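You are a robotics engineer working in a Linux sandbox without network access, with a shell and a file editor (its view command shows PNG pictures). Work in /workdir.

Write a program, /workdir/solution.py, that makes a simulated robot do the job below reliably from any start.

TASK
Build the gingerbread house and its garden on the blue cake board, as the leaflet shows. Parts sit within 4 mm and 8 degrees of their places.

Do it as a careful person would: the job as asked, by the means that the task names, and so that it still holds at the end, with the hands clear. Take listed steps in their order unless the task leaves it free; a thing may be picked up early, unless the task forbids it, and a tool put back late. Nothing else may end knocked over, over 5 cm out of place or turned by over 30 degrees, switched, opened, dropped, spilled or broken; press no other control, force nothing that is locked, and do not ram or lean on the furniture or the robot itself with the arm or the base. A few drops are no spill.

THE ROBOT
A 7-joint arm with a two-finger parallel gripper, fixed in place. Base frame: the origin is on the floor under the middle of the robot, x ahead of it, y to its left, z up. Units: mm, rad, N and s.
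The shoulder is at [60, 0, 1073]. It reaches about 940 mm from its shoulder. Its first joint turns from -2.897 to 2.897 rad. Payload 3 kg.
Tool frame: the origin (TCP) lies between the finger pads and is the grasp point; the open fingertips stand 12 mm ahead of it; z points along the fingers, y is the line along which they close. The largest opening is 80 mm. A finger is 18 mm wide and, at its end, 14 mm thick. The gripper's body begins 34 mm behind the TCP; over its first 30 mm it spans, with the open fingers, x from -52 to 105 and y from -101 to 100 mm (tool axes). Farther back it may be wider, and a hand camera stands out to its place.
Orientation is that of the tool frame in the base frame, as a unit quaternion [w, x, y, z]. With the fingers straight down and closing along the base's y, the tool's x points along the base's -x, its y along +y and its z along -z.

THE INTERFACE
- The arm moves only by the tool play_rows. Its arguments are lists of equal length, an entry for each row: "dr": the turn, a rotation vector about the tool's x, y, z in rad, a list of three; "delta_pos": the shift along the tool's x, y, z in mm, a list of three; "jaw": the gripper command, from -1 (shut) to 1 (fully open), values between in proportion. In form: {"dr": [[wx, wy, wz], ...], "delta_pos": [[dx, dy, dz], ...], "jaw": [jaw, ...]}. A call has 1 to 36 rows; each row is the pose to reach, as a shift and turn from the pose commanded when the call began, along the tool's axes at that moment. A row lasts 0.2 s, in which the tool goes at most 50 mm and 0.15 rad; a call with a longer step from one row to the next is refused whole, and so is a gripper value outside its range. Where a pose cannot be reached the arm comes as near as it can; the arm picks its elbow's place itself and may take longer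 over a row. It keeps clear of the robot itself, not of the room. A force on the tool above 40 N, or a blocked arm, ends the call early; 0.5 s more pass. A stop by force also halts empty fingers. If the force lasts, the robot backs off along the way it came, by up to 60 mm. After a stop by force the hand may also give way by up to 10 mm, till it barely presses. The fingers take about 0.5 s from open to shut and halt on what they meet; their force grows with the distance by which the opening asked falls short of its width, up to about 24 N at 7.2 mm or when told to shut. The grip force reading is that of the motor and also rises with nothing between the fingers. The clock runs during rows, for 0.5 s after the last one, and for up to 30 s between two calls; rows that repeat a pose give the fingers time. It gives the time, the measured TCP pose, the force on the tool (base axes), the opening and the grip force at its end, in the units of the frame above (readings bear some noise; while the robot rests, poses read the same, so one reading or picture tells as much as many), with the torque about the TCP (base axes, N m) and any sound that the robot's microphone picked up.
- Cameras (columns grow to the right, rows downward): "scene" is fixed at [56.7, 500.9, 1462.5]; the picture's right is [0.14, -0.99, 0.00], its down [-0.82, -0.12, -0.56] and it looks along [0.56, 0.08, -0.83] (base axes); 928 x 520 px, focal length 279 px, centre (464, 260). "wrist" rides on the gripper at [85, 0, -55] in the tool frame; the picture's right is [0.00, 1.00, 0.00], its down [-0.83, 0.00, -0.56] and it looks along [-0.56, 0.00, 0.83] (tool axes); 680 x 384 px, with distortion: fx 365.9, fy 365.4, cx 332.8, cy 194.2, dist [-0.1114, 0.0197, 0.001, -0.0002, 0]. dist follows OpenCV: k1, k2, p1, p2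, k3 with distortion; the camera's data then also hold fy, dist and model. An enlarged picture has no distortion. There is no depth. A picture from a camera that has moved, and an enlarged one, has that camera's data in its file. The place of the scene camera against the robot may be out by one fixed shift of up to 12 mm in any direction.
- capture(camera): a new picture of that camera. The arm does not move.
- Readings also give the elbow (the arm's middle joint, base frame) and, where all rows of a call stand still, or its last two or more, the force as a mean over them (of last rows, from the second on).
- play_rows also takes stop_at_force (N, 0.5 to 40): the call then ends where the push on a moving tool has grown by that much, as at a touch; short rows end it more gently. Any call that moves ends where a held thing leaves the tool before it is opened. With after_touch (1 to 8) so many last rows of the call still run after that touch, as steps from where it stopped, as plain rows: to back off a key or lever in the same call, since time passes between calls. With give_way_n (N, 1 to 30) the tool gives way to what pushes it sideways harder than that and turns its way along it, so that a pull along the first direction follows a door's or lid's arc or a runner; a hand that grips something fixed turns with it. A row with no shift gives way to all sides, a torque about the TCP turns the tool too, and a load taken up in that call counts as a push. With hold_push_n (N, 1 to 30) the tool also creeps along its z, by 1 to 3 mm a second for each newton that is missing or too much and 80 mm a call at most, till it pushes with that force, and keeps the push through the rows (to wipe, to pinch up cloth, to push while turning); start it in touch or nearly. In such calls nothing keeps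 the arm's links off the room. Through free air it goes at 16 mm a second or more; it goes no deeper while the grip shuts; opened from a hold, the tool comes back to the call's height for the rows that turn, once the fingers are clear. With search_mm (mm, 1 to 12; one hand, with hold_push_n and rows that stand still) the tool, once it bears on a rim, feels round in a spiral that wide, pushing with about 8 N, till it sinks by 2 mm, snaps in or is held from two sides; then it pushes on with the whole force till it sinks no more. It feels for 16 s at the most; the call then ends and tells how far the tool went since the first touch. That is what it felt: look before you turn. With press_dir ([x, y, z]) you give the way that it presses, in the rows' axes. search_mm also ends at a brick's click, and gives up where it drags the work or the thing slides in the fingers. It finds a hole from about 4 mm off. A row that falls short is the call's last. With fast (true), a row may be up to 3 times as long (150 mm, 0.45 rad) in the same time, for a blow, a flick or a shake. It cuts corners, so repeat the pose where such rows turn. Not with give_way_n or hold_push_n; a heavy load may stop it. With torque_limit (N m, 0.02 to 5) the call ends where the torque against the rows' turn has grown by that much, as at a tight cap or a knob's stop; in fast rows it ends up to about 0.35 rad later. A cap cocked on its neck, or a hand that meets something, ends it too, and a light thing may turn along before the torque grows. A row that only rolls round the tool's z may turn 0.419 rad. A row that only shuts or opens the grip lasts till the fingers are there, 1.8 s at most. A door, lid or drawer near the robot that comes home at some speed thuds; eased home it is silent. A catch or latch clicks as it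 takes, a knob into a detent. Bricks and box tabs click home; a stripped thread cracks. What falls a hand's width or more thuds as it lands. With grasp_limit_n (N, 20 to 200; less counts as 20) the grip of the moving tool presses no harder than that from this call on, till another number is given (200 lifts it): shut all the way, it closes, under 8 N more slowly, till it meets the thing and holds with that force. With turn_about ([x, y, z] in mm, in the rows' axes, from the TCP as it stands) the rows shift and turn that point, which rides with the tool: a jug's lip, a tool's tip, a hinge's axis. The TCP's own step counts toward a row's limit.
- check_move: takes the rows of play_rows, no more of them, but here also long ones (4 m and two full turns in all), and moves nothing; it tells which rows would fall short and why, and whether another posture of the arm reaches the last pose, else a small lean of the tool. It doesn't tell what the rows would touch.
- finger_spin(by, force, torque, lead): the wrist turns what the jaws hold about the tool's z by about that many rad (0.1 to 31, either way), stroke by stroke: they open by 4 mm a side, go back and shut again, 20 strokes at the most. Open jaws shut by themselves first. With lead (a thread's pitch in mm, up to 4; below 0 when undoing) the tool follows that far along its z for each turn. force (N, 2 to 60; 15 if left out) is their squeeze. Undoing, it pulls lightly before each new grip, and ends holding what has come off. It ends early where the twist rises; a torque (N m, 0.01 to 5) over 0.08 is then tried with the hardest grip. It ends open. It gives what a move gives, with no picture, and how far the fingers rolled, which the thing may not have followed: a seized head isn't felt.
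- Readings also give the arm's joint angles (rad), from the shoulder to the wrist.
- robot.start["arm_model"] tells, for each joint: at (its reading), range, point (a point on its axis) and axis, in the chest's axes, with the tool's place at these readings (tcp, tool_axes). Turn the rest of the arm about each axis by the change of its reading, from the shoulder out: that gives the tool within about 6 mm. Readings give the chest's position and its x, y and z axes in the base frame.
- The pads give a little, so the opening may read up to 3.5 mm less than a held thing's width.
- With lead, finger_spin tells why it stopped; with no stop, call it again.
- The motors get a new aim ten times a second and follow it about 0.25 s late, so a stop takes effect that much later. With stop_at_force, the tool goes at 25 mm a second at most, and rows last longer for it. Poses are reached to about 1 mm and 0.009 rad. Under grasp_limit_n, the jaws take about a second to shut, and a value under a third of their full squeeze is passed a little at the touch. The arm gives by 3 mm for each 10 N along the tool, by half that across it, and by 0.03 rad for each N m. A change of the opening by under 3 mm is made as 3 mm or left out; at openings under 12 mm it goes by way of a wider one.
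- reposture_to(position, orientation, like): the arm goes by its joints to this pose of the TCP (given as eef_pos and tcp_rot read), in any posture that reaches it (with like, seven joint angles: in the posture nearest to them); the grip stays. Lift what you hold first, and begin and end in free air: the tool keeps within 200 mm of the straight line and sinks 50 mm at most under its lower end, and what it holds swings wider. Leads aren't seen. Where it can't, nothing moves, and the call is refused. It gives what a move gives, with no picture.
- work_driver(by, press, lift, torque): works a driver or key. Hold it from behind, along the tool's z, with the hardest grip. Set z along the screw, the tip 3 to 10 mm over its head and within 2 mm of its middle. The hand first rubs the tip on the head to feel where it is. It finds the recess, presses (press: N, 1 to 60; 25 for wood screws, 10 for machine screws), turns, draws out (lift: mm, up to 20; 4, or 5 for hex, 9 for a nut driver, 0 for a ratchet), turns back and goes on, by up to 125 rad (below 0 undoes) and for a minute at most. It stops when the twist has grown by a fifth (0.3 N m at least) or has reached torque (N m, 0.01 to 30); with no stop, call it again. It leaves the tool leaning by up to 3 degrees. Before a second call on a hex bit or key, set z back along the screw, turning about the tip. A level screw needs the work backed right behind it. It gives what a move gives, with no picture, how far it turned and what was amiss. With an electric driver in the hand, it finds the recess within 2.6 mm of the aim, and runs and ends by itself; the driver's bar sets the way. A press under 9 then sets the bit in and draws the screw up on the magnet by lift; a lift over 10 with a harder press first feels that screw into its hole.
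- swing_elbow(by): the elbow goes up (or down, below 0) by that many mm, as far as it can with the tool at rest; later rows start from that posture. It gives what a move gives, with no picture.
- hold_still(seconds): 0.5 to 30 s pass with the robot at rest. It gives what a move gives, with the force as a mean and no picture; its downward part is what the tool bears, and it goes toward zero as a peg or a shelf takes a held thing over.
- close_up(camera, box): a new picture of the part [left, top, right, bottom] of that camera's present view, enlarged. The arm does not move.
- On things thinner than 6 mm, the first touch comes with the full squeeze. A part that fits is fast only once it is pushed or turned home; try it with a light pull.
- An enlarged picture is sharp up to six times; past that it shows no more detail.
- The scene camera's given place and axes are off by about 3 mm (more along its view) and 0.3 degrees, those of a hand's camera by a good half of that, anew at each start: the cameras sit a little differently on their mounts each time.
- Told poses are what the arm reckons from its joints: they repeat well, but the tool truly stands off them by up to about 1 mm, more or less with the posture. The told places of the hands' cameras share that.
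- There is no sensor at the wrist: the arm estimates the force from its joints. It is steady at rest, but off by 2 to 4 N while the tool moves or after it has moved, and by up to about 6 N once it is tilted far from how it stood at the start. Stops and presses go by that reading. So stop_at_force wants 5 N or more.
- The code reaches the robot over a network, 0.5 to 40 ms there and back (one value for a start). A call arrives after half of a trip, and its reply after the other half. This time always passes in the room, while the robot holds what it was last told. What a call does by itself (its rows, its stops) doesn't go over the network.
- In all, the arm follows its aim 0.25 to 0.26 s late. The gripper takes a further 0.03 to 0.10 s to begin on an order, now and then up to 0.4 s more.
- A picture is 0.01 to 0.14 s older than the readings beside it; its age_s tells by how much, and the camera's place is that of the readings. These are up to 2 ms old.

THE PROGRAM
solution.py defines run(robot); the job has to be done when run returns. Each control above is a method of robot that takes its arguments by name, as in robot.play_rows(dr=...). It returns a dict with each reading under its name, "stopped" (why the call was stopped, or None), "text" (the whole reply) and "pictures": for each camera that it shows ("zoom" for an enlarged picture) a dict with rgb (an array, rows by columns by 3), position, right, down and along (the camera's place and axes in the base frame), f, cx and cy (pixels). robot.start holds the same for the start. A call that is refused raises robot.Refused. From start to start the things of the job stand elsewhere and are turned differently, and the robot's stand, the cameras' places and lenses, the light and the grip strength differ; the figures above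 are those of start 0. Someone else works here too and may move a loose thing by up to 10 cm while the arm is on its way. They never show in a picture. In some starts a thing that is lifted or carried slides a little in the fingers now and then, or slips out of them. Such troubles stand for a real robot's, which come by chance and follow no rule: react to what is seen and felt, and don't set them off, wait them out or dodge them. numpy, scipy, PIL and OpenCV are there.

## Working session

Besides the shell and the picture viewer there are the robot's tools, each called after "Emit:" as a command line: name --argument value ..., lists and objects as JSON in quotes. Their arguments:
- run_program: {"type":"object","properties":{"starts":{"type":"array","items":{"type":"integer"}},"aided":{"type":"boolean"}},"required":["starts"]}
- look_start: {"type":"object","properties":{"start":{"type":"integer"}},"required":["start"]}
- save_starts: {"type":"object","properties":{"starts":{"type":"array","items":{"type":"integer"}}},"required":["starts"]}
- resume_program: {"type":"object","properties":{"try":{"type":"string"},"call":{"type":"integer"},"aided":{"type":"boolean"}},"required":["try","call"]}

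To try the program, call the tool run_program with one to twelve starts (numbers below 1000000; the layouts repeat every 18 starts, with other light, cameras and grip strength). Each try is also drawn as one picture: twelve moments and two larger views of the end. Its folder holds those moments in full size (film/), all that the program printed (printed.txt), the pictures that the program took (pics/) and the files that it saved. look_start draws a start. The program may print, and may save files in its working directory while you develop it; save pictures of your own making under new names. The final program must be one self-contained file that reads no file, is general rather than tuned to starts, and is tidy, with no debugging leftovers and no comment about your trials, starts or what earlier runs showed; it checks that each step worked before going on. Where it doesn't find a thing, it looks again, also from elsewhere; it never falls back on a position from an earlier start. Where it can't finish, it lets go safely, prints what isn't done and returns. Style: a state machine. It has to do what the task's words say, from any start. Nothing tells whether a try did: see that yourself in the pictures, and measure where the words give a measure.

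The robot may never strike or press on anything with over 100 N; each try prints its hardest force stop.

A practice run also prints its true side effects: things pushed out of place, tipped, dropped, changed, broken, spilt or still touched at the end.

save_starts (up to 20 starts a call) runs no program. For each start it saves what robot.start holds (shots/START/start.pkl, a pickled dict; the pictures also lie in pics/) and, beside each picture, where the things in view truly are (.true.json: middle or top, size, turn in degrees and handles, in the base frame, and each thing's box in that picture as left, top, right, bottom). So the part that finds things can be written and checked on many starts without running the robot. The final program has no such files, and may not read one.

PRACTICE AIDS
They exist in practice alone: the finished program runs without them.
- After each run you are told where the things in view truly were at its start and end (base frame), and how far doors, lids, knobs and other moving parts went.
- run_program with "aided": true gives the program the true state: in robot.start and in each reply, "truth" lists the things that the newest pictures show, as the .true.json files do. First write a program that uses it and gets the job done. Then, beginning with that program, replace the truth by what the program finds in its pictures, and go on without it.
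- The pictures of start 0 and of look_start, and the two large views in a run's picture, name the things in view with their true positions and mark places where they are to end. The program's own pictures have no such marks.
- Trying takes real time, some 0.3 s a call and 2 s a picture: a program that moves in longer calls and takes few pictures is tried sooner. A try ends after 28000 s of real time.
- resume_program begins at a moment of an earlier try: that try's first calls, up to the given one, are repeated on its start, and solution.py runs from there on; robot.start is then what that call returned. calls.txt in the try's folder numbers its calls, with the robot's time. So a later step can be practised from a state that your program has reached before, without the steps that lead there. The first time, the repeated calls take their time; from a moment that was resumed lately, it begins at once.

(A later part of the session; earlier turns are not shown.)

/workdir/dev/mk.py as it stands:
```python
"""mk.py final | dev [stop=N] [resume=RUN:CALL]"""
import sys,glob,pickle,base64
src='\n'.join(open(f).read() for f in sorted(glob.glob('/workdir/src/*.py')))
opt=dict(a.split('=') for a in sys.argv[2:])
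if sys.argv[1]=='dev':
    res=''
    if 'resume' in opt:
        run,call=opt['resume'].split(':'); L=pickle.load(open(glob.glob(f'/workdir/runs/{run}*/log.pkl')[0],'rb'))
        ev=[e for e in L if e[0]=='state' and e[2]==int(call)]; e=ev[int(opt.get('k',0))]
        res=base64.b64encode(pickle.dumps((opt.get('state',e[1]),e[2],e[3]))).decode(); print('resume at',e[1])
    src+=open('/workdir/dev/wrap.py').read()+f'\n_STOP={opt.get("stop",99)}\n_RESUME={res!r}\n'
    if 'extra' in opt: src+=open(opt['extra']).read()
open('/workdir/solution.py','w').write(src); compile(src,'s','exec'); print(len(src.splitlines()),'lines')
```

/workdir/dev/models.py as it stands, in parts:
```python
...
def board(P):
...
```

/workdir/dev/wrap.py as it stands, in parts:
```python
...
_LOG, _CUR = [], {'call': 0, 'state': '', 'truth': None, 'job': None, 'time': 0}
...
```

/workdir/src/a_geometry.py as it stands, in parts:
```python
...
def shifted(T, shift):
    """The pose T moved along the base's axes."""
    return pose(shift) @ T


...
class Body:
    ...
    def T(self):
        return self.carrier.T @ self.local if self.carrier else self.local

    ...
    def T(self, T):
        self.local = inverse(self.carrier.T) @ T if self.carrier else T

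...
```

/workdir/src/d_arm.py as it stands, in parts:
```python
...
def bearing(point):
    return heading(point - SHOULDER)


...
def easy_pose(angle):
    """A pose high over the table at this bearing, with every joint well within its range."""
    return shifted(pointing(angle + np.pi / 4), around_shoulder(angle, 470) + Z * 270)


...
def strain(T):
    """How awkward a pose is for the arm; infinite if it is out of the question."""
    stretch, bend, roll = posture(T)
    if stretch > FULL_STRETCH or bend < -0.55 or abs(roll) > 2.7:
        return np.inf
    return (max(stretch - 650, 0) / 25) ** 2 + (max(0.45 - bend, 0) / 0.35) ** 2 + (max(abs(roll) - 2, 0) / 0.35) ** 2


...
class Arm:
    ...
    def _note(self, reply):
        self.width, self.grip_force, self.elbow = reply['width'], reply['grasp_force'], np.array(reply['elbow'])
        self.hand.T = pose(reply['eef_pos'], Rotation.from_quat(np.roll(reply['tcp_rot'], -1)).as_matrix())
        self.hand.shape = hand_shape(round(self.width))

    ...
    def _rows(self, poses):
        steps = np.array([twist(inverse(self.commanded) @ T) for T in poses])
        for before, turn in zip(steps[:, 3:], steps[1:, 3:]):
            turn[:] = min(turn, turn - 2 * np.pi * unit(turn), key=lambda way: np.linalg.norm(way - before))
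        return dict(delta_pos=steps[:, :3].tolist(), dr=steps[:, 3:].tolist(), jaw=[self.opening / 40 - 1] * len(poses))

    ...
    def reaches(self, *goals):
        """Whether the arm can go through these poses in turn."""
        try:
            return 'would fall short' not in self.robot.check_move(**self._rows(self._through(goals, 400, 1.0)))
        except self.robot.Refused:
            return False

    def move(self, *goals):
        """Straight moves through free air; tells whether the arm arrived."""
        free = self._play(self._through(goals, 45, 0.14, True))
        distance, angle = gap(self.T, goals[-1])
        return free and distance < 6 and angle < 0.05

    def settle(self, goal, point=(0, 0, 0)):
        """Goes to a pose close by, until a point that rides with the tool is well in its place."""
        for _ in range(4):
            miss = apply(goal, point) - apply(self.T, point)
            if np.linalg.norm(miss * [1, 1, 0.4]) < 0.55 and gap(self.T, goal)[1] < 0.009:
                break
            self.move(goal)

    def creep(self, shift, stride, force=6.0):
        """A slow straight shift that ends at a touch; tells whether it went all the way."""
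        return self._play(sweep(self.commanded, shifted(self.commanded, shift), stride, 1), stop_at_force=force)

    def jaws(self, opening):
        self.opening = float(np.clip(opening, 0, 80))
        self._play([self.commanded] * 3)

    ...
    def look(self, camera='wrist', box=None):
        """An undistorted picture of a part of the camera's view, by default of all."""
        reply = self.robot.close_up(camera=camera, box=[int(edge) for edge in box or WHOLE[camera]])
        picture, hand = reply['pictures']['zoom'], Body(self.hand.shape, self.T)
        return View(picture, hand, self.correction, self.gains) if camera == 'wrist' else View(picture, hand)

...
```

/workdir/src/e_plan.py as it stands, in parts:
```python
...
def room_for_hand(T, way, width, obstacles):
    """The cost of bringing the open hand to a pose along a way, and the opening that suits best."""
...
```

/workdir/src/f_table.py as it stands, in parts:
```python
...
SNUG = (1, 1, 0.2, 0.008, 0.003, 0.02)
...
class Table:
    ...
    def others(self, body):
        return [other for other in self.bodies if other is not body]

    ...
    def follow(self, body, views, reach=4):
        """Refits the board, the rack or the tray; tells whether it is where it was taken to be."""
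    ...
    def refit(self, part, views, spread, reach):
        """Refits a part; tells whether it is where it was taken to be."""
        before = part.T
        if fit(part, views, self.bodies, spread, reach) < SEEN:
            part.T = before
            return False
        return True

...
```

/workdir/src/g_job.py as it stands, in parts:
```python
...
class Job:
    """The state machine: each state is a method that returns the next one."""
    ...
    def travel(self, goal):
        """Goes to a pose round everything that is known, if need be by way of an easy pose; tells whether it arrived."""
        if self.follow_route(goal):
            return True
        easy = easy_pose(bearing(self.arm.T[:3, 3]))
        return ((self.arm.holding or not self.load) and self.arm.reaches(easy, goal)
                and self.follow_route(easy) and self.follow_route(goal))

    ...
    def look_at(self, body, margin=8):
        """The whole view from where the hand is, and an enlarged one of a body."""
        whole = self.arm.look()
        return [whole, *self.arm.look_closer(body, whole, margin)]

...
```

```bash
cd /workdir && cat > dev/ex13.py <<'EOF'

def _exp(self):
    arm, table = self.arm, self.table
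    out=[]; last=[0]; rng=np.random.default_rng(int(table.board.T[0,3]*10)%1000)
    def save(): open('squeeze.txt','w').write('\n'.join(out)+'\n')
    def jaw(o, n=1):
        arm.opening=float(np.clip(o,0,80)); t=_CUR['time']; r=arm.robot.play_rows(**arm._rows([arm.commanded]*n)); arm._note(r)
        if r['stopped']: arm.commanded=arm.T
        r['dt']=r['time_s']-t
        return r
    def truth_z(part):
        arm.look(box=(300,170,380,215)) if 0 else arm.look()
        best=min(_CUR['truth'],key=lambda t:np.linalg.norm(part.centre-t['centre'])); return best['centre'][2]
    def steer(lo,hi):
        for k in range(40):
            jaw(rng.uniform(4,11)); w=jaw(74.4)['width']
            if not lo-0.25<(w-0)%1<hi+0.25 and not lo-0.25<w%1-1<hi+0.25 and not lo-0.25<w%1+1<hi+0.25: continue
            ws=[w]+[jaw(w-d)['width']+d for d in (4,7,11)]
            m=np.mean(ws); f=(m-lo)%1+lo
            if f<hi: jaw(74+f); return f,k+1
        return f,-1
    def test(part, windows):
        obstacles=table.others(part)
        G=[g for g in part.kind.grips if strain(part.T@g.pose)<np.inf]
        G=[(room_for_hand(part.T@g.pose,Z,g.width,obstacles),g) for g in G]
        G=[(c+strain(part.T@g.pose)+g.cost,o,g) for (c,o),g in G if c<np.inf and arm.reaches(easy_pose(bearing(part.centre)),shifted(part.T@g.pose,Z*70),part.T@g.pose)]
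        if not G: out.append('no grip'); return
        _,o,grip=min(G,key=lambda t:t[0])
        arm.jaws(74)
        if not self.travel(shifted(part.T@grip.pose,Z*70)): out.append('no way'); return
        out.append('fence')
        for lo,hi,over in windows:
            f,k=steer(lo,hi)
            views=self.look_at(part)
            if not (table.follow(part.carrier,views,6) and table.refit(part,views,SNUG,3)): out.append('not seen'); return
            arm.move(shifted(part.T@grip.pose,Z*35)); arm.settle(shifted(part.T@grip.pose,Z*35)); arm.creep(-Z*35,3); arm.settle(part.T@grip.pose)
            pre=jaw(62+f)['width']; r=jaw(62+f-3+over,3)
            line='s%.2f k%d pre%.1f ask%.1f w%.1f g%.1f dt%.1f'%(1-f,k,pre,arm.opening,r['width'],r['grasp_force'],r['dt'])
            if r.get('heard'): out.append(line+' CRASH'); save(); jaw(74); arm.creep(Z*70,5); return
            arm.creep(Z*16,3,10); line+=' | up w%.1f g%.1f z%.1f'%(arm.width,arm.grip_force,truth_z(part)-767)
            line+=' g'+','.join('%.1f'%jaw(arm.opening)['grasp_force'] for _ in range(3))
            arm.creep(-Z*15,3,10); r=jaw(74); line+=' open %.1f %s'%(r['width'],r.get('heard') or '')
            out.append(line); save(); arm.creep(Z*70,5)
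    F=[p for p in table.parts if p.name=='fence']
    test(F[0],[(0.35,0.6,0.7),(0.35,0.6,0.3),(0.6,0.85,0.7),(0.6,0.85,0.3),(0.15,0.35,0.7),(0.15,0.35,0.4),(0.35,0.6,0.0),(0.0,0.15,0.7),(-0.15,0,0.7),(-0.3,-0.15,0.7)])
    test(F[1],[(0.3,0.6,0.5)]*3+[(0.1,0.3,0.7)]*2+[(-0.05,0.1,0.7)]*2+[(-0.2,-0.05,0.7)]*2)
    save()
Job.choose=_exp
EOF
python3 dev/mk.py dev extra=dev/ex13.py
```

```text
1975 lines
```

Emit:
run_program --starts '[6,16,10,1,5,13]' --aided true

```text
start 6: the program ran to its end; ended at 781 s after 705 calls; force stops 0; side effects: none; picture: runs/030_start6/film.png
truly, at the start (base frame, mm): cake board middle [476.0, 472.0, 754.0], turned -47.0 degrees; gingerbread gable middle [331.0, 740.0, 802.0], turned -42.0 degrees; gingerbread wall middle [239.0, 751.0, 779.0], turned -42.0 degrees; gingerbread roof middle [708.0, 345.0, 757.0], turned -42.0 degrees; dark tree biscuit middle [151.0, 687.0, 785.0], turned -42.0 degrees; pale tree biscuit middle [186.0, 727.0, 789.0], turned -42.0 degrees; fence wafer middle [115.0, 648.0, 767.0], turned -42.0 degrees; candy stick middle [276.0, 576.0, 778.0], turned -42.0 degrees; gingerbread gable middle [336.0, 806.0, 802.0], turned -42.0 degrees; gingerbread wall middle [323.0, 676.0, 779.0], turned -42.0 degrees; gingerbread roof middle [789.0, 270.0, 757.0], turned -42.0 degrees; dark tree biscuit middle [218.0, 628.0, 785.0], turned -42.0 degrees; pale tree biscuit middle [253.0, 667.0, 789.0], turned -42.0 degrees; fence wafer middle [183.0, 588.0, 767.0], turned -42.0 degrees; candy stick middle [311.0, 615.0, 778.0], turned -42.0 degrees; chocolate door middle [241.0, 536.0, 773.0], turned -42.0 degrees
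truly, at the end (base frame, mm): cake board middle [476.0, 472.0, 754.0], turned -47.0 degrees; gingerbread gable middle [331.0, 740.0, 802.0], turned -42.0 degrees; gingerbread wall middle [239.0, 751.0, 779.0], turned -42.0 degrees; gingerbread roof middle [708.0, 345.0, 757.0], turned -42.0 degrees; dark tree biscuit middle [150.0, 688.0, 785.0], turned -42.0 degrees; pale tree biscuit middle [186.0, 728.0, 789.0], turned -42.0 degrees; fence wafer middle [114.0, 649.0, 767.0], turned -42.0 degrees; candy stick middle [276.0, 576.0, 778.0], turned -42.0 degrees; gingerbread gable middle [336.0, 806.0, 802.0], turned -42.0 degrees; gingerbread wall middle [322.0, 677.0, 779.0], turned -42.0 degrees; gingerbread roof middle [789.0, 270.0, 757.0], turned -42.0 degrees; dark tree biscuit middle [217.0, 628.0, 785.0], turned -42.0 degrees; pale tree biscuit middle [253.0, 668.0, 789.0], turned -42.0 degrees; fence wafer middle [181.0, 589.0, 767.0], turned -42.0 degrees; candy stick middle [311.0, 616.0, 778.0], turned -42.0 degrees; chocolate door middle [240.0, 537.0, 773.0], turned -42.0 degrees
real 769 s, sim 781 s, calls 705

start 16: the program ran to its end; ended at 813 s after 721 calls; force stops 0; side effects: house fence0 broken; picture: runs/030_start16/film.png
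truly, at the start (base frame, mm): cake board middle [498.0, 461.0, 754.0], turned -46.0 degrees; gingerbread gable middle [282.0, 695.0, 802.0], turned -44.0 degrees; gingerbread wall middle [190.0, 709.0, 779.0], turned -44.0 degrees; gingerbread roof middle [698.0, 311.0, 757.0], turned -46.0 degrees; dark tree biscuit middle [100.0, 649.0, 785.0], turned -44.0 degrees; pale tree biscuit middle [136.0, 688.0, 789.0], turned -44.0 degrees; fence wafer middle [63.0, 611.0, 767.0], turned -44.0 degrees; candy stick middle [221.0, 533.0, 778.0], turned -44.0 degrees; gingerbread gable middle [290.0, 761.0, 802.0], turned -44.0 degrees; gingerbread wall middle [271.0, 632.0, 779.0], turned -44.0 degrees; gingerbread roof middle [775.0, 232.0, 757.0], turned -46.0 degrees; dark tree biscuit middle [165.0, 587.0, 785.0], turned -44.0 degrees; pale tree biscuit middle [202.0, 625.0, 789.0], turned -44.0 degrees; fence wafer middle [128.0, 549.0, 767.0], turned -44.0 degrees; candy stick middle [258.0, 572.0, 778.0], turned -44.0 degrees; chocolate door middle [185.0, 495.0, 773.0], turned -44.0 degrees
truly, at the end (base frame, mm): cake board middle [498.0, 461.0, 754.0], turned -46.0 degrees; gingerbread gable middle [280.0, 696.0, 802.0], turned -45.0 degrees; gingerbread wall middle [189.0, 712.0, 779.0], turned -45.0 degrees; gingerbread roof middle [698.0, 311.0, 757.0], turned -46.0 degrees; dark tree biscuit middle [97.0, 653.0, 785.0], turned -44.0 degrees; pale tree biscuit middle [135.0, 691.0, 789.0], turned -44.0 degrees; fence wafer middle [-11985.0, 389.0, -59983.0], turned -45.0 degrees; candy stick middle [217.0, 535.0, 778.0], turned -45.0 degrees; gingerbread gable middle [289.0, 762.0, 802.0], turned -45.0 degrees; gingerbread wall middle [268.0, 633.0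, 779.0], turned -45.0 degrees; gingerbread roof middle [775.0, 232.0, 757.0], turned -46.0 degrees; dark tree biscuit middle [162.0, 590.0, 785.0], turned -45.0 degrees; pale tree biscuit middle [199.0, 628.0, 789.0], turned -45.0 degrees; fence wafer middle [123.0, 552.0, 767.0], turned -44.0 degrees; candy stick middle [254.0, 573.0, 778.0], turned -45.0 degrees; chocolate door middle [180.0, 498.0, 773.0], turned -45.0 degrees
real 790 s, sim 813 s, calls 721

start 10: the program ran to its end; ended at 813 s after 729 calls; force stops 0; side effects: house fence1 broken; picture: runs/030_start10/film.png
truly, at the start (base frame, mm): cake board middle [568.0, 442.0, 754.0], turned 42.0 degrees; gingerbread gable middle [435.0, 695.0, 802.0], turned -53.0 degrees; gingerbread wall middle [347.0, 723.0, 779.0], turned -53.0 degrees; gingerbread roof middle [819.0, 305.0, 757.0], turned -46.0 degrees; dark tree biscuit middle [248.0, 679.0, 785.0], turned -53.0 degrees; pale tree biscuit middle [290.0, 711.0, 789.0], turned -53.0 degrees; fence wafer middle [205.0, 647.0, 767.0], turned -53.0 degrees; candy stick middle [349.0, 545.0, 778.0], turned -53.0 degrees; gingerbread gable middle [453.0, 758.0, 802.0], turned -53.0 degrees; gingerbread wall middle [414.0, 634.0, 779.0], turned -53.0 degrees; gingerbread roof middle [895.0, 226.0, 757.0], turned -46.0 degrees; dark tree biscuit middle [302.0, 607.0, 785.0], turned -53.0 degrees; pale tree biscuit middle [344.0, 639.0, 789.0], turned -53.0 degrees; fence wafer middle [259.0, 575.0, 767.0], turned -53.0 degrees; candy stick middle [391.0, 577.0, 778.0], turned -53.0 degrees; chocolate door middle [306.0, 513.0, 773.0], turned -53.0 degrees
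truly, at the end (base frame, mm): cake board middle [568.0, 442.0, 754.0], turned 42.0 degrees; gingerbread gable middle [434.0, 695.0, 802.0], turned -53.0 degrees; gingerbread wall middle [347.0, 724.0, 779.0], turned -53.0 degrees; gingerbread roof middle [819.0, 305.0, 757.0], turned -46.0 degrees; dark tree biscuit middle [247.0, 680.0, 785.0], turned -53.0 degrees; pale tree biscuit middle [290.0, 712.0, 789.0], turned -53.0 degrees; fence wafer middle [204.0, 649.0, 767.0], turned -53.0 degrees; candy stick middle [348.0, 545.0, 778.0], turned -53.0 degrees; gingerbread gable middle [453.0, 759.0, 802.0], turned -53.0 degrees; gingerbread wall middle [414.0, 634.0, 779.0], turned -53.0 degrees; gingerbread roof middle [895.0, 226.0, 757.0], turned -46.0 degrees; dark tree biscuit middle [301.0, 608.0, 785.0], turned -53.0 degrees; pale tree biscuit middle [344.0, 639.0, 789.0], turned -53.0 degrees; fence wafer middle [-16087.0, 4632.0, -59983.0], turned -53.0 degrees; candy stick middle [390.0, 577.0, 778.0], turned -53.0 degrees; chocolate door middle [305.0, 513.0, 773.0], turned -53.0 degrees
real 757 s, sim 813 s, calls 729

start 1: the program ran to its end; ended at 1165 s after 1023 calls; force stops 0; side effects: none; picture: runs/030_start1/film.png
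truly, at the start (base frame, mm): cake board middle [573.0, 422.0, 754.0], turned -43.0 degrees; gingerbread gable middle [399.0, 647.0, 802.0], turned -44.0 degrees; gingerbread wall middle [308.0, 661.0, 779.0], turned -44.0 degrees; gingerbread roof middle [779.0, 256.0, 757.0], turned -52.0 degrees; dark tree biscuit middle [217.0, 601.0, 785.0], turned -44.0 degrees; pale tree biscuit middle [254.0, 640.0, 789.0], turned -44.0 degrees; fence wafer middle [180.0, 563.0, 767.0], turned -44.0 degrees; candy stick middle [339.0, 485.0, 778.0], turned -44.0 degrees; gingerbread gable middle [407.0, 713.0, 802.0], turned -44.0 degrees; gingerbread wall middle [389.0, 584.0, 779.0], turned -44.0 degrees; gingerbread roof middle [847.0, 170.0, 757.0], turned -52.0 degrees; dark tree biscuit middle [282.0, 539.0, 785.0], turned -44.0 degrees; pale tree biscuit middle [319.0, 577.0, 789.0], turned -44.0 degrees; fence wafer middle [246.0, 501.0, 767.0], turned -44.0 degrees; candy stick middle [375.0, 524.0, 778.0], turned -44.0 degrees; chocolate door middle [302.0, 447.0, 773.0], turned -44.0 degrees
truly, at the end (base frame, mm): cake board middle [573.0, 422.0, 754.0], turned -43.0 degrees; gingerbread gable middle [399.0, 647.0, 802.0], turned -44.0 degrees; gingerbread wall middle [308.0, 661.0, 779.0], turned -44.0 degrees; gingerbread roof middle [779.0, 256.0, 757.0], turned -52.0 degrees; dark tree biscuit middle [217.0, 601.0, 785.0], turned -44.0 degrees; pale tree biscuit middle [254.0, 640.0, 789.0], turned -44.0 degrees; fence wafer middle [181.0, 562.0, 767.0], turned -44.0 degrees; candy stick middle [339.0, 485.0, 778.0], turned -44.0 degrees; gingerbread gable middle [407.0, 713.0, 802.0], turned -44.0 degrees; gingerbread wall middle [389.0, 584.0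, 779.0], turned -44.0 degrees; gingerbread roof middle [847.0, 170.0, 757.0], turned -52.0 degrees; dark tree biscuit middle [282.0, 539.0, 785.0], turned -44.0 degrees; pale tree biscuit middle [319.0, 577.0, 789.0], turned -44.0 degrees; fence wafer middle [245.0, 501.0, 767.0], turned -43.0 degrees; candy stick middle [375.0, 524.0, 778.0], turned -44.0 degrees; chocolate door middle [302.0, 447.0, 773.0], turned -44.0 degrees
real 988 s, sim 1165 s, calls 1023

start 5: the program ran to its end; ended at 852 s after 763 calls; force stops 0; side effects: none; picture: runs/030_start5/film.png
truly, at the start (base frame, mm): cake board middle [506.0, 340.0, 754.0], turned -39.0 degrees; gingerbread gable middle [330.0, 578.0, 802.0], turned -45.0 degrees; gingerbread wall middle [239.0, 594.0, 779.0], turned -45.0 degrees; gingerbread roof middle [710.0, 194.0, 757.0], turned -48.0 degrees; dark tree biscuit middle [147.0, 536.0, 785.0], turned -45.0 degrees; pale tree biscuit middle [185.0, 573.0, 789.0], turned -45.0 degrees; fence wafer middle [110.0, 499.0, 767.0], turned -45.0 degrees; candy stick middle [266.0, 417.0, 778.0], turned -45.0 degrees; gingerbread gable middle [339.0, 643.0, 802.0], turned -45.0 degrees; gingerbread wall middle [318.0, 515.0, 779.0], turned -45.0 degrees; gingerbread roof middle [783.0, 112.0, 757.0], turned -48.0 degrees; dark tree biscuit middle [211.0, 472.0, 785.0], turned -45.0 degrees; pale tree biscuit middle [248.0, 510.0, 789.0], turned -45.0 degrees; fence wafer middle [173.0, 435.0, 767.0], turned -45.0 degrees; candy stick middle [303.0, 455.0, 778.0], turned -45.0 degrees; chocolate door middle [228.0, 380.0, 773.0], turned -45.0 degrees
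truly, at the end (base frame, mm): cake board middle [506.0, 340.0, 754.0], turned -39.0 degrees; gingerbread gable middle [332.0, 577.0, 802.0], turned -44.0 degrees; gingerbread wall middle [240.0, 592.0, 779.0], turned -44.0 degrees; gingerbread roof middle [710.0, 194.0, 757.0], turned -48.0 degrees; dark tree biscuit middle [149.0, 533.0, 785.0], turned -44.0 degrees; pale tree biscuit middle [186.0, 571.0, 789.0], turned -44.0 degrees; fence wafer middle [113.0, 494.0, 767.0], turned -44.0 degrees; candy stick middle [269.0, 416.0, 778.0], turned -44.0 degrees; gingerbread gable middle [340.0, 643.0, 802.0], turned -44.0 degrees; gingerbread wall middle [320.0, 514.0, 779.0], turned -44.0 degrees; gingerbread roof middle [783.0, 112.0, 757.0], turned -48.0 degrees; dark tree biscuit middle [213.0, 470.0, 785.0], turned -44.0 degrees; pale tree biscuit middle [250.0, 508.0, 789.0], turned -44.0 degrees; fence wafer middle [177.0, 431.0, 767.0], turned -45.0 degrees; candy stick middle [306.0, 454.0, 778.0], turned -44.0 degrees; chocolate door middle [232.0, 377.0, 773.0], turned -44.0 degrees
real 810 s, sim 852 s, calls 763

start 13: the program ran to its end; ended at 907 s after 790 calls; force stops 0; side effects: none; picture: runs/030_start13/film.png
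truly, at the start (base frame, mm): cake board middle [510.0, 302.0, 754.0], turned -48.0 degrees; gingerbread gable middle [366.0, 542.0, 802.0], turned -45.0 degrees; gingerbread wall middle [274.0, 559.0, 779.0], turned -45.0 degrees; gingerbread roof middle [746.0, 174.0, 757.0], turned -47.0 degrees; dark tree biscuit middle [182.0, 501.0, 785.0], turned -45.0 degrees; pale tree biscuit middle [220.0, 538.0, 789.0], turned -45.0 degrees; fence wafer middle [145.0, 463.0, 767.0], turned -45.0 degrees; candy stick middle [301.0, 382.0, 778.0], turned -45.0 degrees; gingerbread gable middle [375.0, 608.0, 802.0], turned -45.0 degrees; gingerbread wall middle [354.0, 479.0, 779.0], turned -45.0 degrees; gingerbread roof middle [821.0, 94.0, 757.0], turned -47.0 degrees; dark tree biscuit middle [246.0, 437.0, 785.0], turned -45.0 degrees; pale tree biscuit middle [284.0, 474.0, 789.0], turned -45.0 degrees; fence wafer middle [209.0, 400.0, 767.0], turned -45.0 degrees; candy stick middle [339.0, 419.0, 778.0], turned -45.0 degrees; chocolate door middle [264.0, 344.0, 773.0], turned -45.0 degrees
truly, at the end (base frame, mm): cake board middle [510.0, 302.0, 754.0], turned -48.0 degrees; gingerbread gable middle [364.0, 543.0, 802.0], turned -46.0 degrees; gingerbread wall middle [273.0, 560.0, 779.0], turned -46.0 degrees; gingerbread roof middle [746.0, 174.0, 757.0], turned -47.0 degrees; dark tree biscuit middle [180.0, 504.0, 785.0], turned -46.0 degrees; pale tree biscuit middle [219.0, 541.0, 789.0], turned -46.0 degrees; fence wafer middle [142.0, 468.0, 767.0], turned -46.0 degrees; candy stick middle [298.0, 383.0, 778.0], turned -45.0 degrees; gingerbread gable middle [374.0, 609.0, 802.0], turned -46.0 degrees; gingerbread wall middle [351.0, 480.0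, 779.0], turned -46.0 degrees; gingerbread roof middle [821.0, 94.0, 757.0], turned -47.0 degrees; dark tree biscuit middle [243.0, 439.0, 785.0], turned -46.0 degrees; pale tree biscuit middle [281.0, 476.0, 789.0], turned -46.0 degrees; fence wafer middle [205.0, 403.0, 767.0], turned -46.0 degrees; candy stick middle [336.0, 420.0, 778.0], turned -46.0 degrees; chocolate door middle [260.0, 347.0, 773.0], turned -46.0 degrees
real 850 s, sim 907 s, calls 790
```

```bash
cd /workdir && for d in runs/030_*; do echo == $d; cat $d/squeeze.txt; done
```

```text
== runs/030_start1
fence
s0.43 k3 pre62.7 ask60.3 w60.0 g1.7 dt1.1 | up w60.0 g1.4 z15.0 g1.7,1.5,1.2 open 74.1 
s0.60 k2 pre62.3 ask59.7 w60.0 g2.3 dt1.1 | up w60.0 g1.8 z16.0 g1.9,1.7,2.2 open 73.7 
s0.25 k8 pre62.7 ask60.5 w60.0 g0.9 dt1.2 | up w60.0 g0.8 z16.0 g1.1,0.8,0.6 open 74.1 
s0.25 k14 pre62.7 ask60.1 w60.0 g0.4 dt1.1 | up w60.0 g1.0 z16.0 g0.5,1.1,0.7 open 74.1 
s0.80 k11 pre62.3 ask59.9 w60.0 g2.5 dt1.2 | up w60.0 g2.6 z16.0 g3.6,3.1,2.6 open 73.7 
s0.80 k8 pre62.3 ask59.6 w60.0 g2.9 dt1.1 | up w60.0 g3.0 z16.0 g3.1,3.6,3.6 open 73.7 
s0.43 k1 pre62.7 ask59.6 w60.0 g0.8 dt1.1 | up w60.0 g1.9 z16.0 g1.2,1.0,1.0 open 74.1 
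s1.00 k6 pre61.9 ask59.7 w60.0 g3.2 dt1.2 | up w60.0 g3.4 z17.0 g3.2,3.3,3.0 open 73.7 
s1.10 k6 pre61.9 ask59.6 w60.0 g3.9 dt1.2 | up w60.0 g3.9 z17.0 g4.1,3.9,3.7 open 73.7 
s1.25 k8 pre61.6 ask59.5 w60.0 g4.7 dt1.1 | up w60.0 g4.2 z16.0 g5.4,5.0,4.8 open 73.7 
fence
s0.43 k7 pre62.3 ask60.1 w60.0 g1.6 dt1.2 | up w60.0 g1.7 z17.0 g1.7,1.9,2.0 open 74.1 
s0.43 k2 pre62.3 ask60.1 w60.0 g1.7 dt1.2 | up w60.0 g1.9 z16.0 g1.4,1.1,1.6 open 74.1 
s0.43 k6 pre62.7 ask60.1 w60.0 g1.2 dt1.2 | up w60.0 g1.4 z16.0 g2.0,1.4,1.6 open 74.1 
s0.90 k5 pre61.9 ask59.8 w60.0 g3.3 dt1.1 | up w60.0 g3.0 z16.0 g2.8,2.8,3.3 open 73.7 
s0.90 k6 pre61.9 ask59.8 w60.0 g3.2 dt1.1 | up w60.0 g3.5 z16.0 g2.8,3.0,2.9 open 73.7 
s1.00 k2 pre61.9 ask59.7 w60.0 g3.5 dt1.2 | up w60.0 g3.1 z17.0 g3.0,3.7,3.6 open 73.7 
s1.00 k4 pre61.9 ask59.7 w60.0 g4.2 dt1.2 | up w60.0 g3.7 z16.0 g3.5,3.8,3.8 open 73.7 
s1.10 k32 pre61.9 ask59.6 w60.0 g3.6 dt1.2 | up w60.0 g3.7 z17.0 g4.1,3.7,3.1 open 73.7 
s1.10 k28 pre61.9 ask59.6 w60.0 g3.9 dt1.1 | up w60.0 g4.7 z17.0 g3.7,3.4,3.4 open 73.7 
== runs/030_start10
fence
s0.62 k4 pre62.4 ask60.1 w60.2 g2.1 dt1.1 | up w60.2 g2.2 z17.0 g2.0,1.9,1.9 open 73.9 
s0.62 k4 pre62.4 ask59.7 w60.2 g2.0 dt1.1 | up w60.2 g1.7 z17.0 g1.9,1.9,1.9 open 73.9 
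s0.37 k13 pre62.7 ask60.3 w60.2 g2.2 dt1.1 | up w60.2 g1.1 z16.0 g1.6,1.6,1.0 open 73.9 
s0.37 k17 pre62.7 ask59.9 w60.2 g1.8 dt1.1 | up w60.2 g1.4 z16.0 g1.7,1.3,1.0 open 73.9 
s0.70 k1 pre62.4 ask60.0 w59.8 g1.2 dt1.1 | up w59.8 g2.3 z16.0 g2.3,2.2,2.4 open 73.9 
s0.78 k4 pre62.1 ask59.6 w59.8 g2.1 dt1.1 | up w59.8 g2.4 z16.0 g2.0,3.1,2.2 open 73.9 
s0.53 k6 pre62.4 ask59.5 w58.9 g0.0 dt1.6 CRASH
fence
s0.70 k2 pre62.4 ask59.8 w59.8 g3.3 dt1.2 | up w59.8 g2.5 z16.0 g2.6,2.7,2.3 open 73.9 
s0.70 k2 pre62.4 ask59.8 w59.8 g2.2 dt1.1 | up w60.2 g2.5 z16.0 g2.2,1.6,2.3 open 73.9 
s0.62 k6 pre62.4 ask59.9 w60.2 g1.7 dt1.1 | up w59.8 g1.8 z16.0 g1.7,1.8,2.0 open 73.9 
s0.78 k4 pre62.1 ask59.9 w59.8 g2.7 dt1.1 | up w59.8 g2.6 z16.0 g3.1,2.7,2.8 open 73.9 
s0.87 k5 pre62.1 ask59.8 w59.8 g2.9 dt1.1 | up w59.8 g2.8 z16.0 g3.2,2.5,2.9 open 73.9 
s1.03 k18 pre62.1 ask59.7 w59.8 g2.9 dt1.1 | up w59.8 g2.9 z16.0 g3.3,3.2,3.2 open 73.9 
s1.03 k18 pre62.1 ask59.7 w59.8 g3.3 dt1.1 | up w59.8 g2.8 z16.0 g2.3,3.4,3.6 open 73.9 
s1.07 k6 pre61.8 ask59.6 w59.8 g3.4 dt1.1 | up w59.8 g3.4 z15.0 g3.6,3.2,3.7 open 73.9 
s1.07 k1 pre61.8 ask59.6 w59.8 g4.1 dt1.1 | up w59.8 g3.6 z16.0 g3.8,4.0,3.5 open 73.9 
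== runs/030_start13
fence
s0.60 k1 pre62.3 ask60.1 w60.0 g1.6 dt1.2 | up w60.0 g1.9 z16.0 g2.3,1.2,1.4 open 74.1 
s0.60 k2 pre62.3 ask59.7 w60.0 g2.1 dt1.1 | up w60.0 g1.7 z16.0 g2.4,1.9,1.4 open 74.1 
s0.25 k8 pre62.7 ask60.5 w60.0 g0.3 dt1.2 | up w60.0 g0.6 z15.0 g0.9,0.9,0.9 open 74.1 
s0.25 k1 pre62.7 ask60.1 w60.0 g0.2 dt1.2 | up w60.0 g0.1 z15.0 g0.1,0.7,0.8 open 74.1 
s0.80 k3 pre62.3 ask59.9 w60.0 g2.4 dt1.1 | up w60.0 g2.5 z16.0 g2.9,2.1,2.1 open 73.7 
s0.80 k13 pre62.3 ask59.6 w60.0 g2.1 dt1.1 | up w60.0 g2.4 z15.0 g1.9,2.5,2.3 open 74.5 
s0.43 k12 pre62.7 ask59.6 w60.0 g1.4 dt1.1 | up w60.0 g1.2 z15.0 g1.3,1.2,0.7 open 74.1 
s0.90 k8 pre61.9 ask59.8 w60.0 g3.3 dt1.2 | up w60.0 g2.3 z16.0 g2.7,2.9,3.0 open 73.7 
s1.10 k5 pre61.9 ask59.6 w60.0 g3.2 dt1.1 | up w60.0 g3.6 z17.0 g2.8,2.8,3.1 open 73.7 
s1.25 k8 pre61.9 ask59.5 w60.0 g3.8 dt1.2 | up w60.0 g3.2 z9.0 g3.3,3.3,3.0 open 74.1 
fence
s0.43 k1 pre62.3 ask60.1 w60.0 g1.8 dt1.1 | up w60.0 g1.1 z16.0 g1.2,1.7,1.6 open 74.1 
s0.60 k4 pre62.3 ask59.9 w60.0 g1.6 dt1.2 | up w60.0 g1.6 z16.0 g1.9,1.6,1.8 open 74.1 
s0.60 k1 pre62.3 ask59.9 w60.0 g1.9 dt1.1 | up w60.0 g2.3 z16.0 g1.9,2.1,1.9 open 73.7 
s0.80 k2 pre62.3 ask59.9 w60.0 g2.2 dt1.2 | up w60.0 g2.6 z16.0 g2.9,1.8,2.3 open 73.7 
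s0.80 k3 pre62.3 ask59.9 w60.0 g2.5 dt1.1 | up w60.0 g2.3 z16.0 g2.4,1.9,2.4 open 73.7 
s0.90 k1 pre61.9 ask59.8 w60.0 g2.6 dt1.1 | up w60.0 g2.5 z16.0 g2.7,3.0,2.5 open 73.7 
s0.90 k1 pre61.9 ask59.8 w60.0 g2.6 dt1.2 | up w60.0 g2.4 z16.0 g2.3,2.0,3.0 open 73.7 
s1.10 k10 pre61.9 ask59.6 w60.0 g3.1 dt1.2 | up w60.0 g3.3 z15.0 g3.3,3.2,3.5 open 73.7 
s1.10 k17 pre61.9 ask59.6 w60.0 g3.2 dt1.1 | up w60.0 g2.8 z16.0 g3.3,3.0,3.2 open 73.7 
== runs/030_start16
fence
s0.53 k2 pre62.6 ask60.2 w60.1 g1.2 dt1.2 | up w60.1 g1.6 z16.0 g1.2,2.1,1.1 open 74.1 
s0.53 k1 pre62.6 ask59.8 w60.1 g1.0 dt1.1 | up w60.1 g0.8 z16.0 g1.0,0.9,1.1 open 74.1 
s0.20 k1 pre62.9 ask60.5 w60.1 g0.2 dt1.2 | up w60.1 g0.6 z15.0 g0.3,0.8,0.5 open 74.1 
s0.37 k3 pre62.6 ask59.9 w60.1 g0.4 dt1.1 | up w60.1 g0.7 z16.0 g0.6,0.5,1.1 open 74.1 
s0.68 k4 pre62.3 ask60.0 w60.1 g0.8 dt1.1 | up w60.1 g1.2 z16.0 g1.5,1.1,1.3 open 74.1 
s0.83 k9 pre62.3 ask59.6 w60.1 g1.4 dt1.1 | up w60.1 g1.7 z16.0 g2.5,1.4,1.6 open 74.1 
s0.60 k3 pre62.3 ask59.4 w60.1 g1.2 dt1.1 | up w60.1 g1.5 z16.0 g0.9,1.2,0.9 open 73.8 
s0.90 k7 pre62.0 ask59.8 w60.1 g2.2 dt1.1 | up w60.1 g1.9 z15.0 g1.8,2.1,2.2 open 74.1 
s1.05 k3 pre62.0 ask59.7 w59.8 g2.6 dt1.1 | up w59.8 g2.8 z8.0 g2.1,2.1,2.2 open 74.1 
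s1.20 k14 pre61.7 ask59.5 w59.8 g2.9 dt1.1 | up w59.8 g2.9 z16.0 g2.7,2.5,3.0 open 73.8 
fence
s0.67 k3 pre62.3 ask59.8 w60.1 g2.0 dt1.1 | up w60.1 g1.4 z16.0 g1.6,1.4,1.3 open 74.1 
s0.67 k1 pre62.3 ask59.8 w60.1 g1.3 dt1.1 | up w60.1 g1.4 z16.0 g1.2,1.1,1.7 open 74.1 
s0.53 k1 pre62.6 ask60.0 w60.1 g1.4 dt1.1 | up w60.1 g1.3 z16.0 g0.2,1.0,0.9 open 74.1 
s0.82 k17 pre62.3 ask59.9 w60.1 g1.9 dt1.1 | up w60.1 g2.4 z16.0 g1.3,1.6,2.1 open 74.1 
s0.82 k1 pre62.3 ask59.9 w60.1 g1.6 dt1.2 | up w60.1 g1.6 z16.0 g1.5,1.3,1.4 open 74.1 
s0.97 k2 pre62.0 ask59.7 w60.1 g2.5 dt1.1 | up w59.8 g2.0 z15.0 g2.5,2.4,2.1 open 73.8 
s0.90 k7 pre62.0 ask59.8 w60.1 g1.6 dt1.1 | up w60.1 g1.5 z16.0 g1.7,1.9,2.0 open 74.1 
s1.20 k12 pre61.7 ask59.5 w59.8 g2.4 dt1.2 | up w59.8 g3.1 z16.0 g2.8,2.3,2.9 open 74.1 
s1.20 k2 pre61.7 ask59.5 w58.9 g0.1 dt1.1 CRASH
== runs/030_start5
fence
s0.60 k10 pre62.4 ask60.1 w59.9 g2.9 dt1.1 | up w59.9 g2.9 z16.0 g2.3,2.7,2.5 open 73.8 
s0.53 k8 pre62.5 ask59.8 w59.9 g1.9 dt1.1 | up w59.9 g1.8 z16.0 g1.7,2.1,2.7 open 74.0 
s0.28 k10 pre62.7 ask60.4 w60.1 g1.8 dt1.1 | up w60.1 g1.9 z15.0 g1.1,1.1,1.6 open 74.0 
s0.40 k4 pre62.7 ask59.9 w60.1 g1.1 dt1.1 | up w60.1 g1.5 z16.0 g1.5,1.2,2.0 open 74.0 
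s0.80 k11 pre62.1 ask59.9 w59.9 g3.4 dt1.1 | up w59.9 g2.9 z16.0 g2.8,3.2,3.2 open 73.8 
s0.68 k2 pre62.3 ask59.7 w59.9 g2.4 dt1.1 | up w59.9 g2.1 z17.0 g2.7,2.4,2.7 open 73.8 
s0.60 k10 pre62.4 ask59.4 w59.9 g2.6 dt1.1 | up w59.9 g2.8 z16.0 g1.9,2.3,2.9 open 73.8 
s1.00 k1 pre62.0 ask59.7 w59.9 g3.9 dt1.1 | up w59.9 g4.2 z16.0 g3.9,4.2,4.1 open 73.8 
s1.15 k2 pre61.8 ask59.6 w59.9 g4.8 dt1.1 | up w59.9 g5.1 z16.0 g4.9,4.7,4.5 open 73.8 
s1.28 k6 pre61.8 ask59.4 w59.9 g5.1 dt1.1 | up w59.9 g4.9 z15.0 g4.8,4.6,4.9 open 73.8 
fence
s0.67 k6 pre62.3 ask59.8 w59.9 g2.5 dt1.1 | up w59.9 g2.8 z16.0 g3.1,3.3,3.1 open 73.8 
s0.40 k1 pre62.7 ask60.1 w60.1 g1.8 dt1.1 | up w60.1 g1.7 z16.0 g1.0,1.1,1.9 open 74.0 
s0.67 k3 pre62.3 ask59.8 w59.9 g3.0 dt1.1 | up w59.9 g2.8 z16.0 g2.7,3.2,2.7 open 73.8 
s0.80 k2 pre62.1 ask59.9 w59.9 g3.4 dt1.2 | up w59.9 g3.2 z16.0 g3.4,3.3,3.0 open 73.8 
s0.90 k5 pre62.1 ask59.8 w59.9 g3.7 dt1.1 | up w59.9 g4.1 z16.0 g3.8,3.6,3.9 open 73.8 
s1.00 k4 pre62.0 ask59.7 w59.9 g3.7 dt1.1 | up w59.9 g4.0 z16.0 g3.6,3.8,3.9 open 73.8 
s0.90 k7 pre62.1 ask59.8 w59.9 g4.0 dt1.1 | up w59.9 g4.0 z17.0 g3.2,4.2,3.5 open 73.8 
s1.15 k2 pre61.8 ask59.5 w59.9 g5.3 dt1.1 | up w59.9 g4.9 z16.0 g5.0,5.0,4.6 open 73.8 
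s1.07 k6 pre61.9 ask59.6 w59.9 g4.0 dt1.1 | up w59.9 g4.8 z16.0 g5.0,5.1,4.5 open 73.8 
== runs/030_start6
fence
s0.62 k3 pre62.4 ask60.1 w60.2 g1.4 dt1.2 | up w60.2 g0.9 z16.0 g0.7,1.0,1.6 open 73.9 
s0.53 k1 pre62.4 ask59.8 w60.2 g0.5 dt1.1 | up w60.2 g0.8 z16.0 g0.7,0.8,0.8 open 73.9 
s0.37 k2 pre62.7 ask60.3 w60.2 g0.8 dt1.1 | up w60.2 g0.4 z16.0 g0.5,0.7,0.9 open 73.9 
s0.22 k4 pre62.7 ask60.1 w60.2 g0.1 dt1.1 | up w60.2 g0.5 z16.0 g0.7,1.5,0.6 open 73.9 
s0.78 k3 pre62.1 ask59.9 w60.2 g1.0 dt1.1 | up w60.2 g1.3 z16.0 g1.5,2.2,1.5 open 73.9 
s0.70 k1 pre62.4 ask59.7 w60.2 g0.7 dt1.1 | up w60.2 g1.2 z16.0 g1.4,1.4,1.2 open 73.9 
s0.53 k4 pre62.4 ask59.5 w60.2 g1.2 dt1.1 | up w60.2 g0.8 z16.0 g0.3,1.6,0.9 open 73.9 
s0.88 k4 pre62.1 ask59.8 w60.2 g1.7 dt1.1 | up w60.2 g1.9 z16.0 g1.8,1.9,1.6 open 73.9 
s1.02 k5 pre62.1 ask59.7 w60.2 g2.1 dt1.1 | up w60.2 g1.4 z16.0 g1.5,2.1,1.9 open 73.9 
s1.30 k4 pre61.8 ask59.4 w59.8 g2.8 dt1.1 | up w59.8 g2.2 z16.0 g2.3,2.3,2.6 open 73.9 
fence
s0.62 k8 pre62.4 ask59.9 w60.2 g1.5 dt1.1 | up w60.2 g1.5 z16.0 g1.4,1.4,1.2 open 73.9 
s0.62 k5 pre62.4 ask59.9 w60.2 g1.5 dt1.1 | up w60.2 g0.9 z16.0 g1.2,1.4,1.4 open 73.9 
s0.53 k6 pre62.4 ask60.0 w60.2 g0.8 dt1.1 | up w60.2 g0.8 z16.0 g1.1,1.9,0.7 open 73.9 
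s0.87 k1 pre62.1 ask59.8 w60.2 g1.9 dt1.1 | up w60.2 g1.5 z16.0 g1.5,1.8,2.1 open 73.9 
s0.78 k7 pre62.1 ask59.9 w60.2 g1.7 dt1.1 | up w60.2 g1.5 z15.0 g1.8,2.1,1.4 open 73.9 
s1.03 k11 pre62.1 ask59.7 w59.8 g2.0 dt1.1 | up w60.2 g1.7 z16.0 g1.6,1.6,1.9 open 73.9 
s1.03 k3 pre62.1 ask59.7 w60.2 g2.2 dt1.1 | up w60.2 g1.9 z17.0 g1.9,2.3,1.9 open 73.9 
s1.10 k1 pre61.8 ask59.6 w60.2 g2.4 dt1.1 | up w60.2 g1.7 z16.0 g2.1,1.9,2.2 open 73.9 
s1.10 k7 pre61.8 ask59.6 w60.2 g1.9 dt1.1 | up w60.2 g1.8 z16.0 g2.1,2.0,1.6 open 73.9 
```

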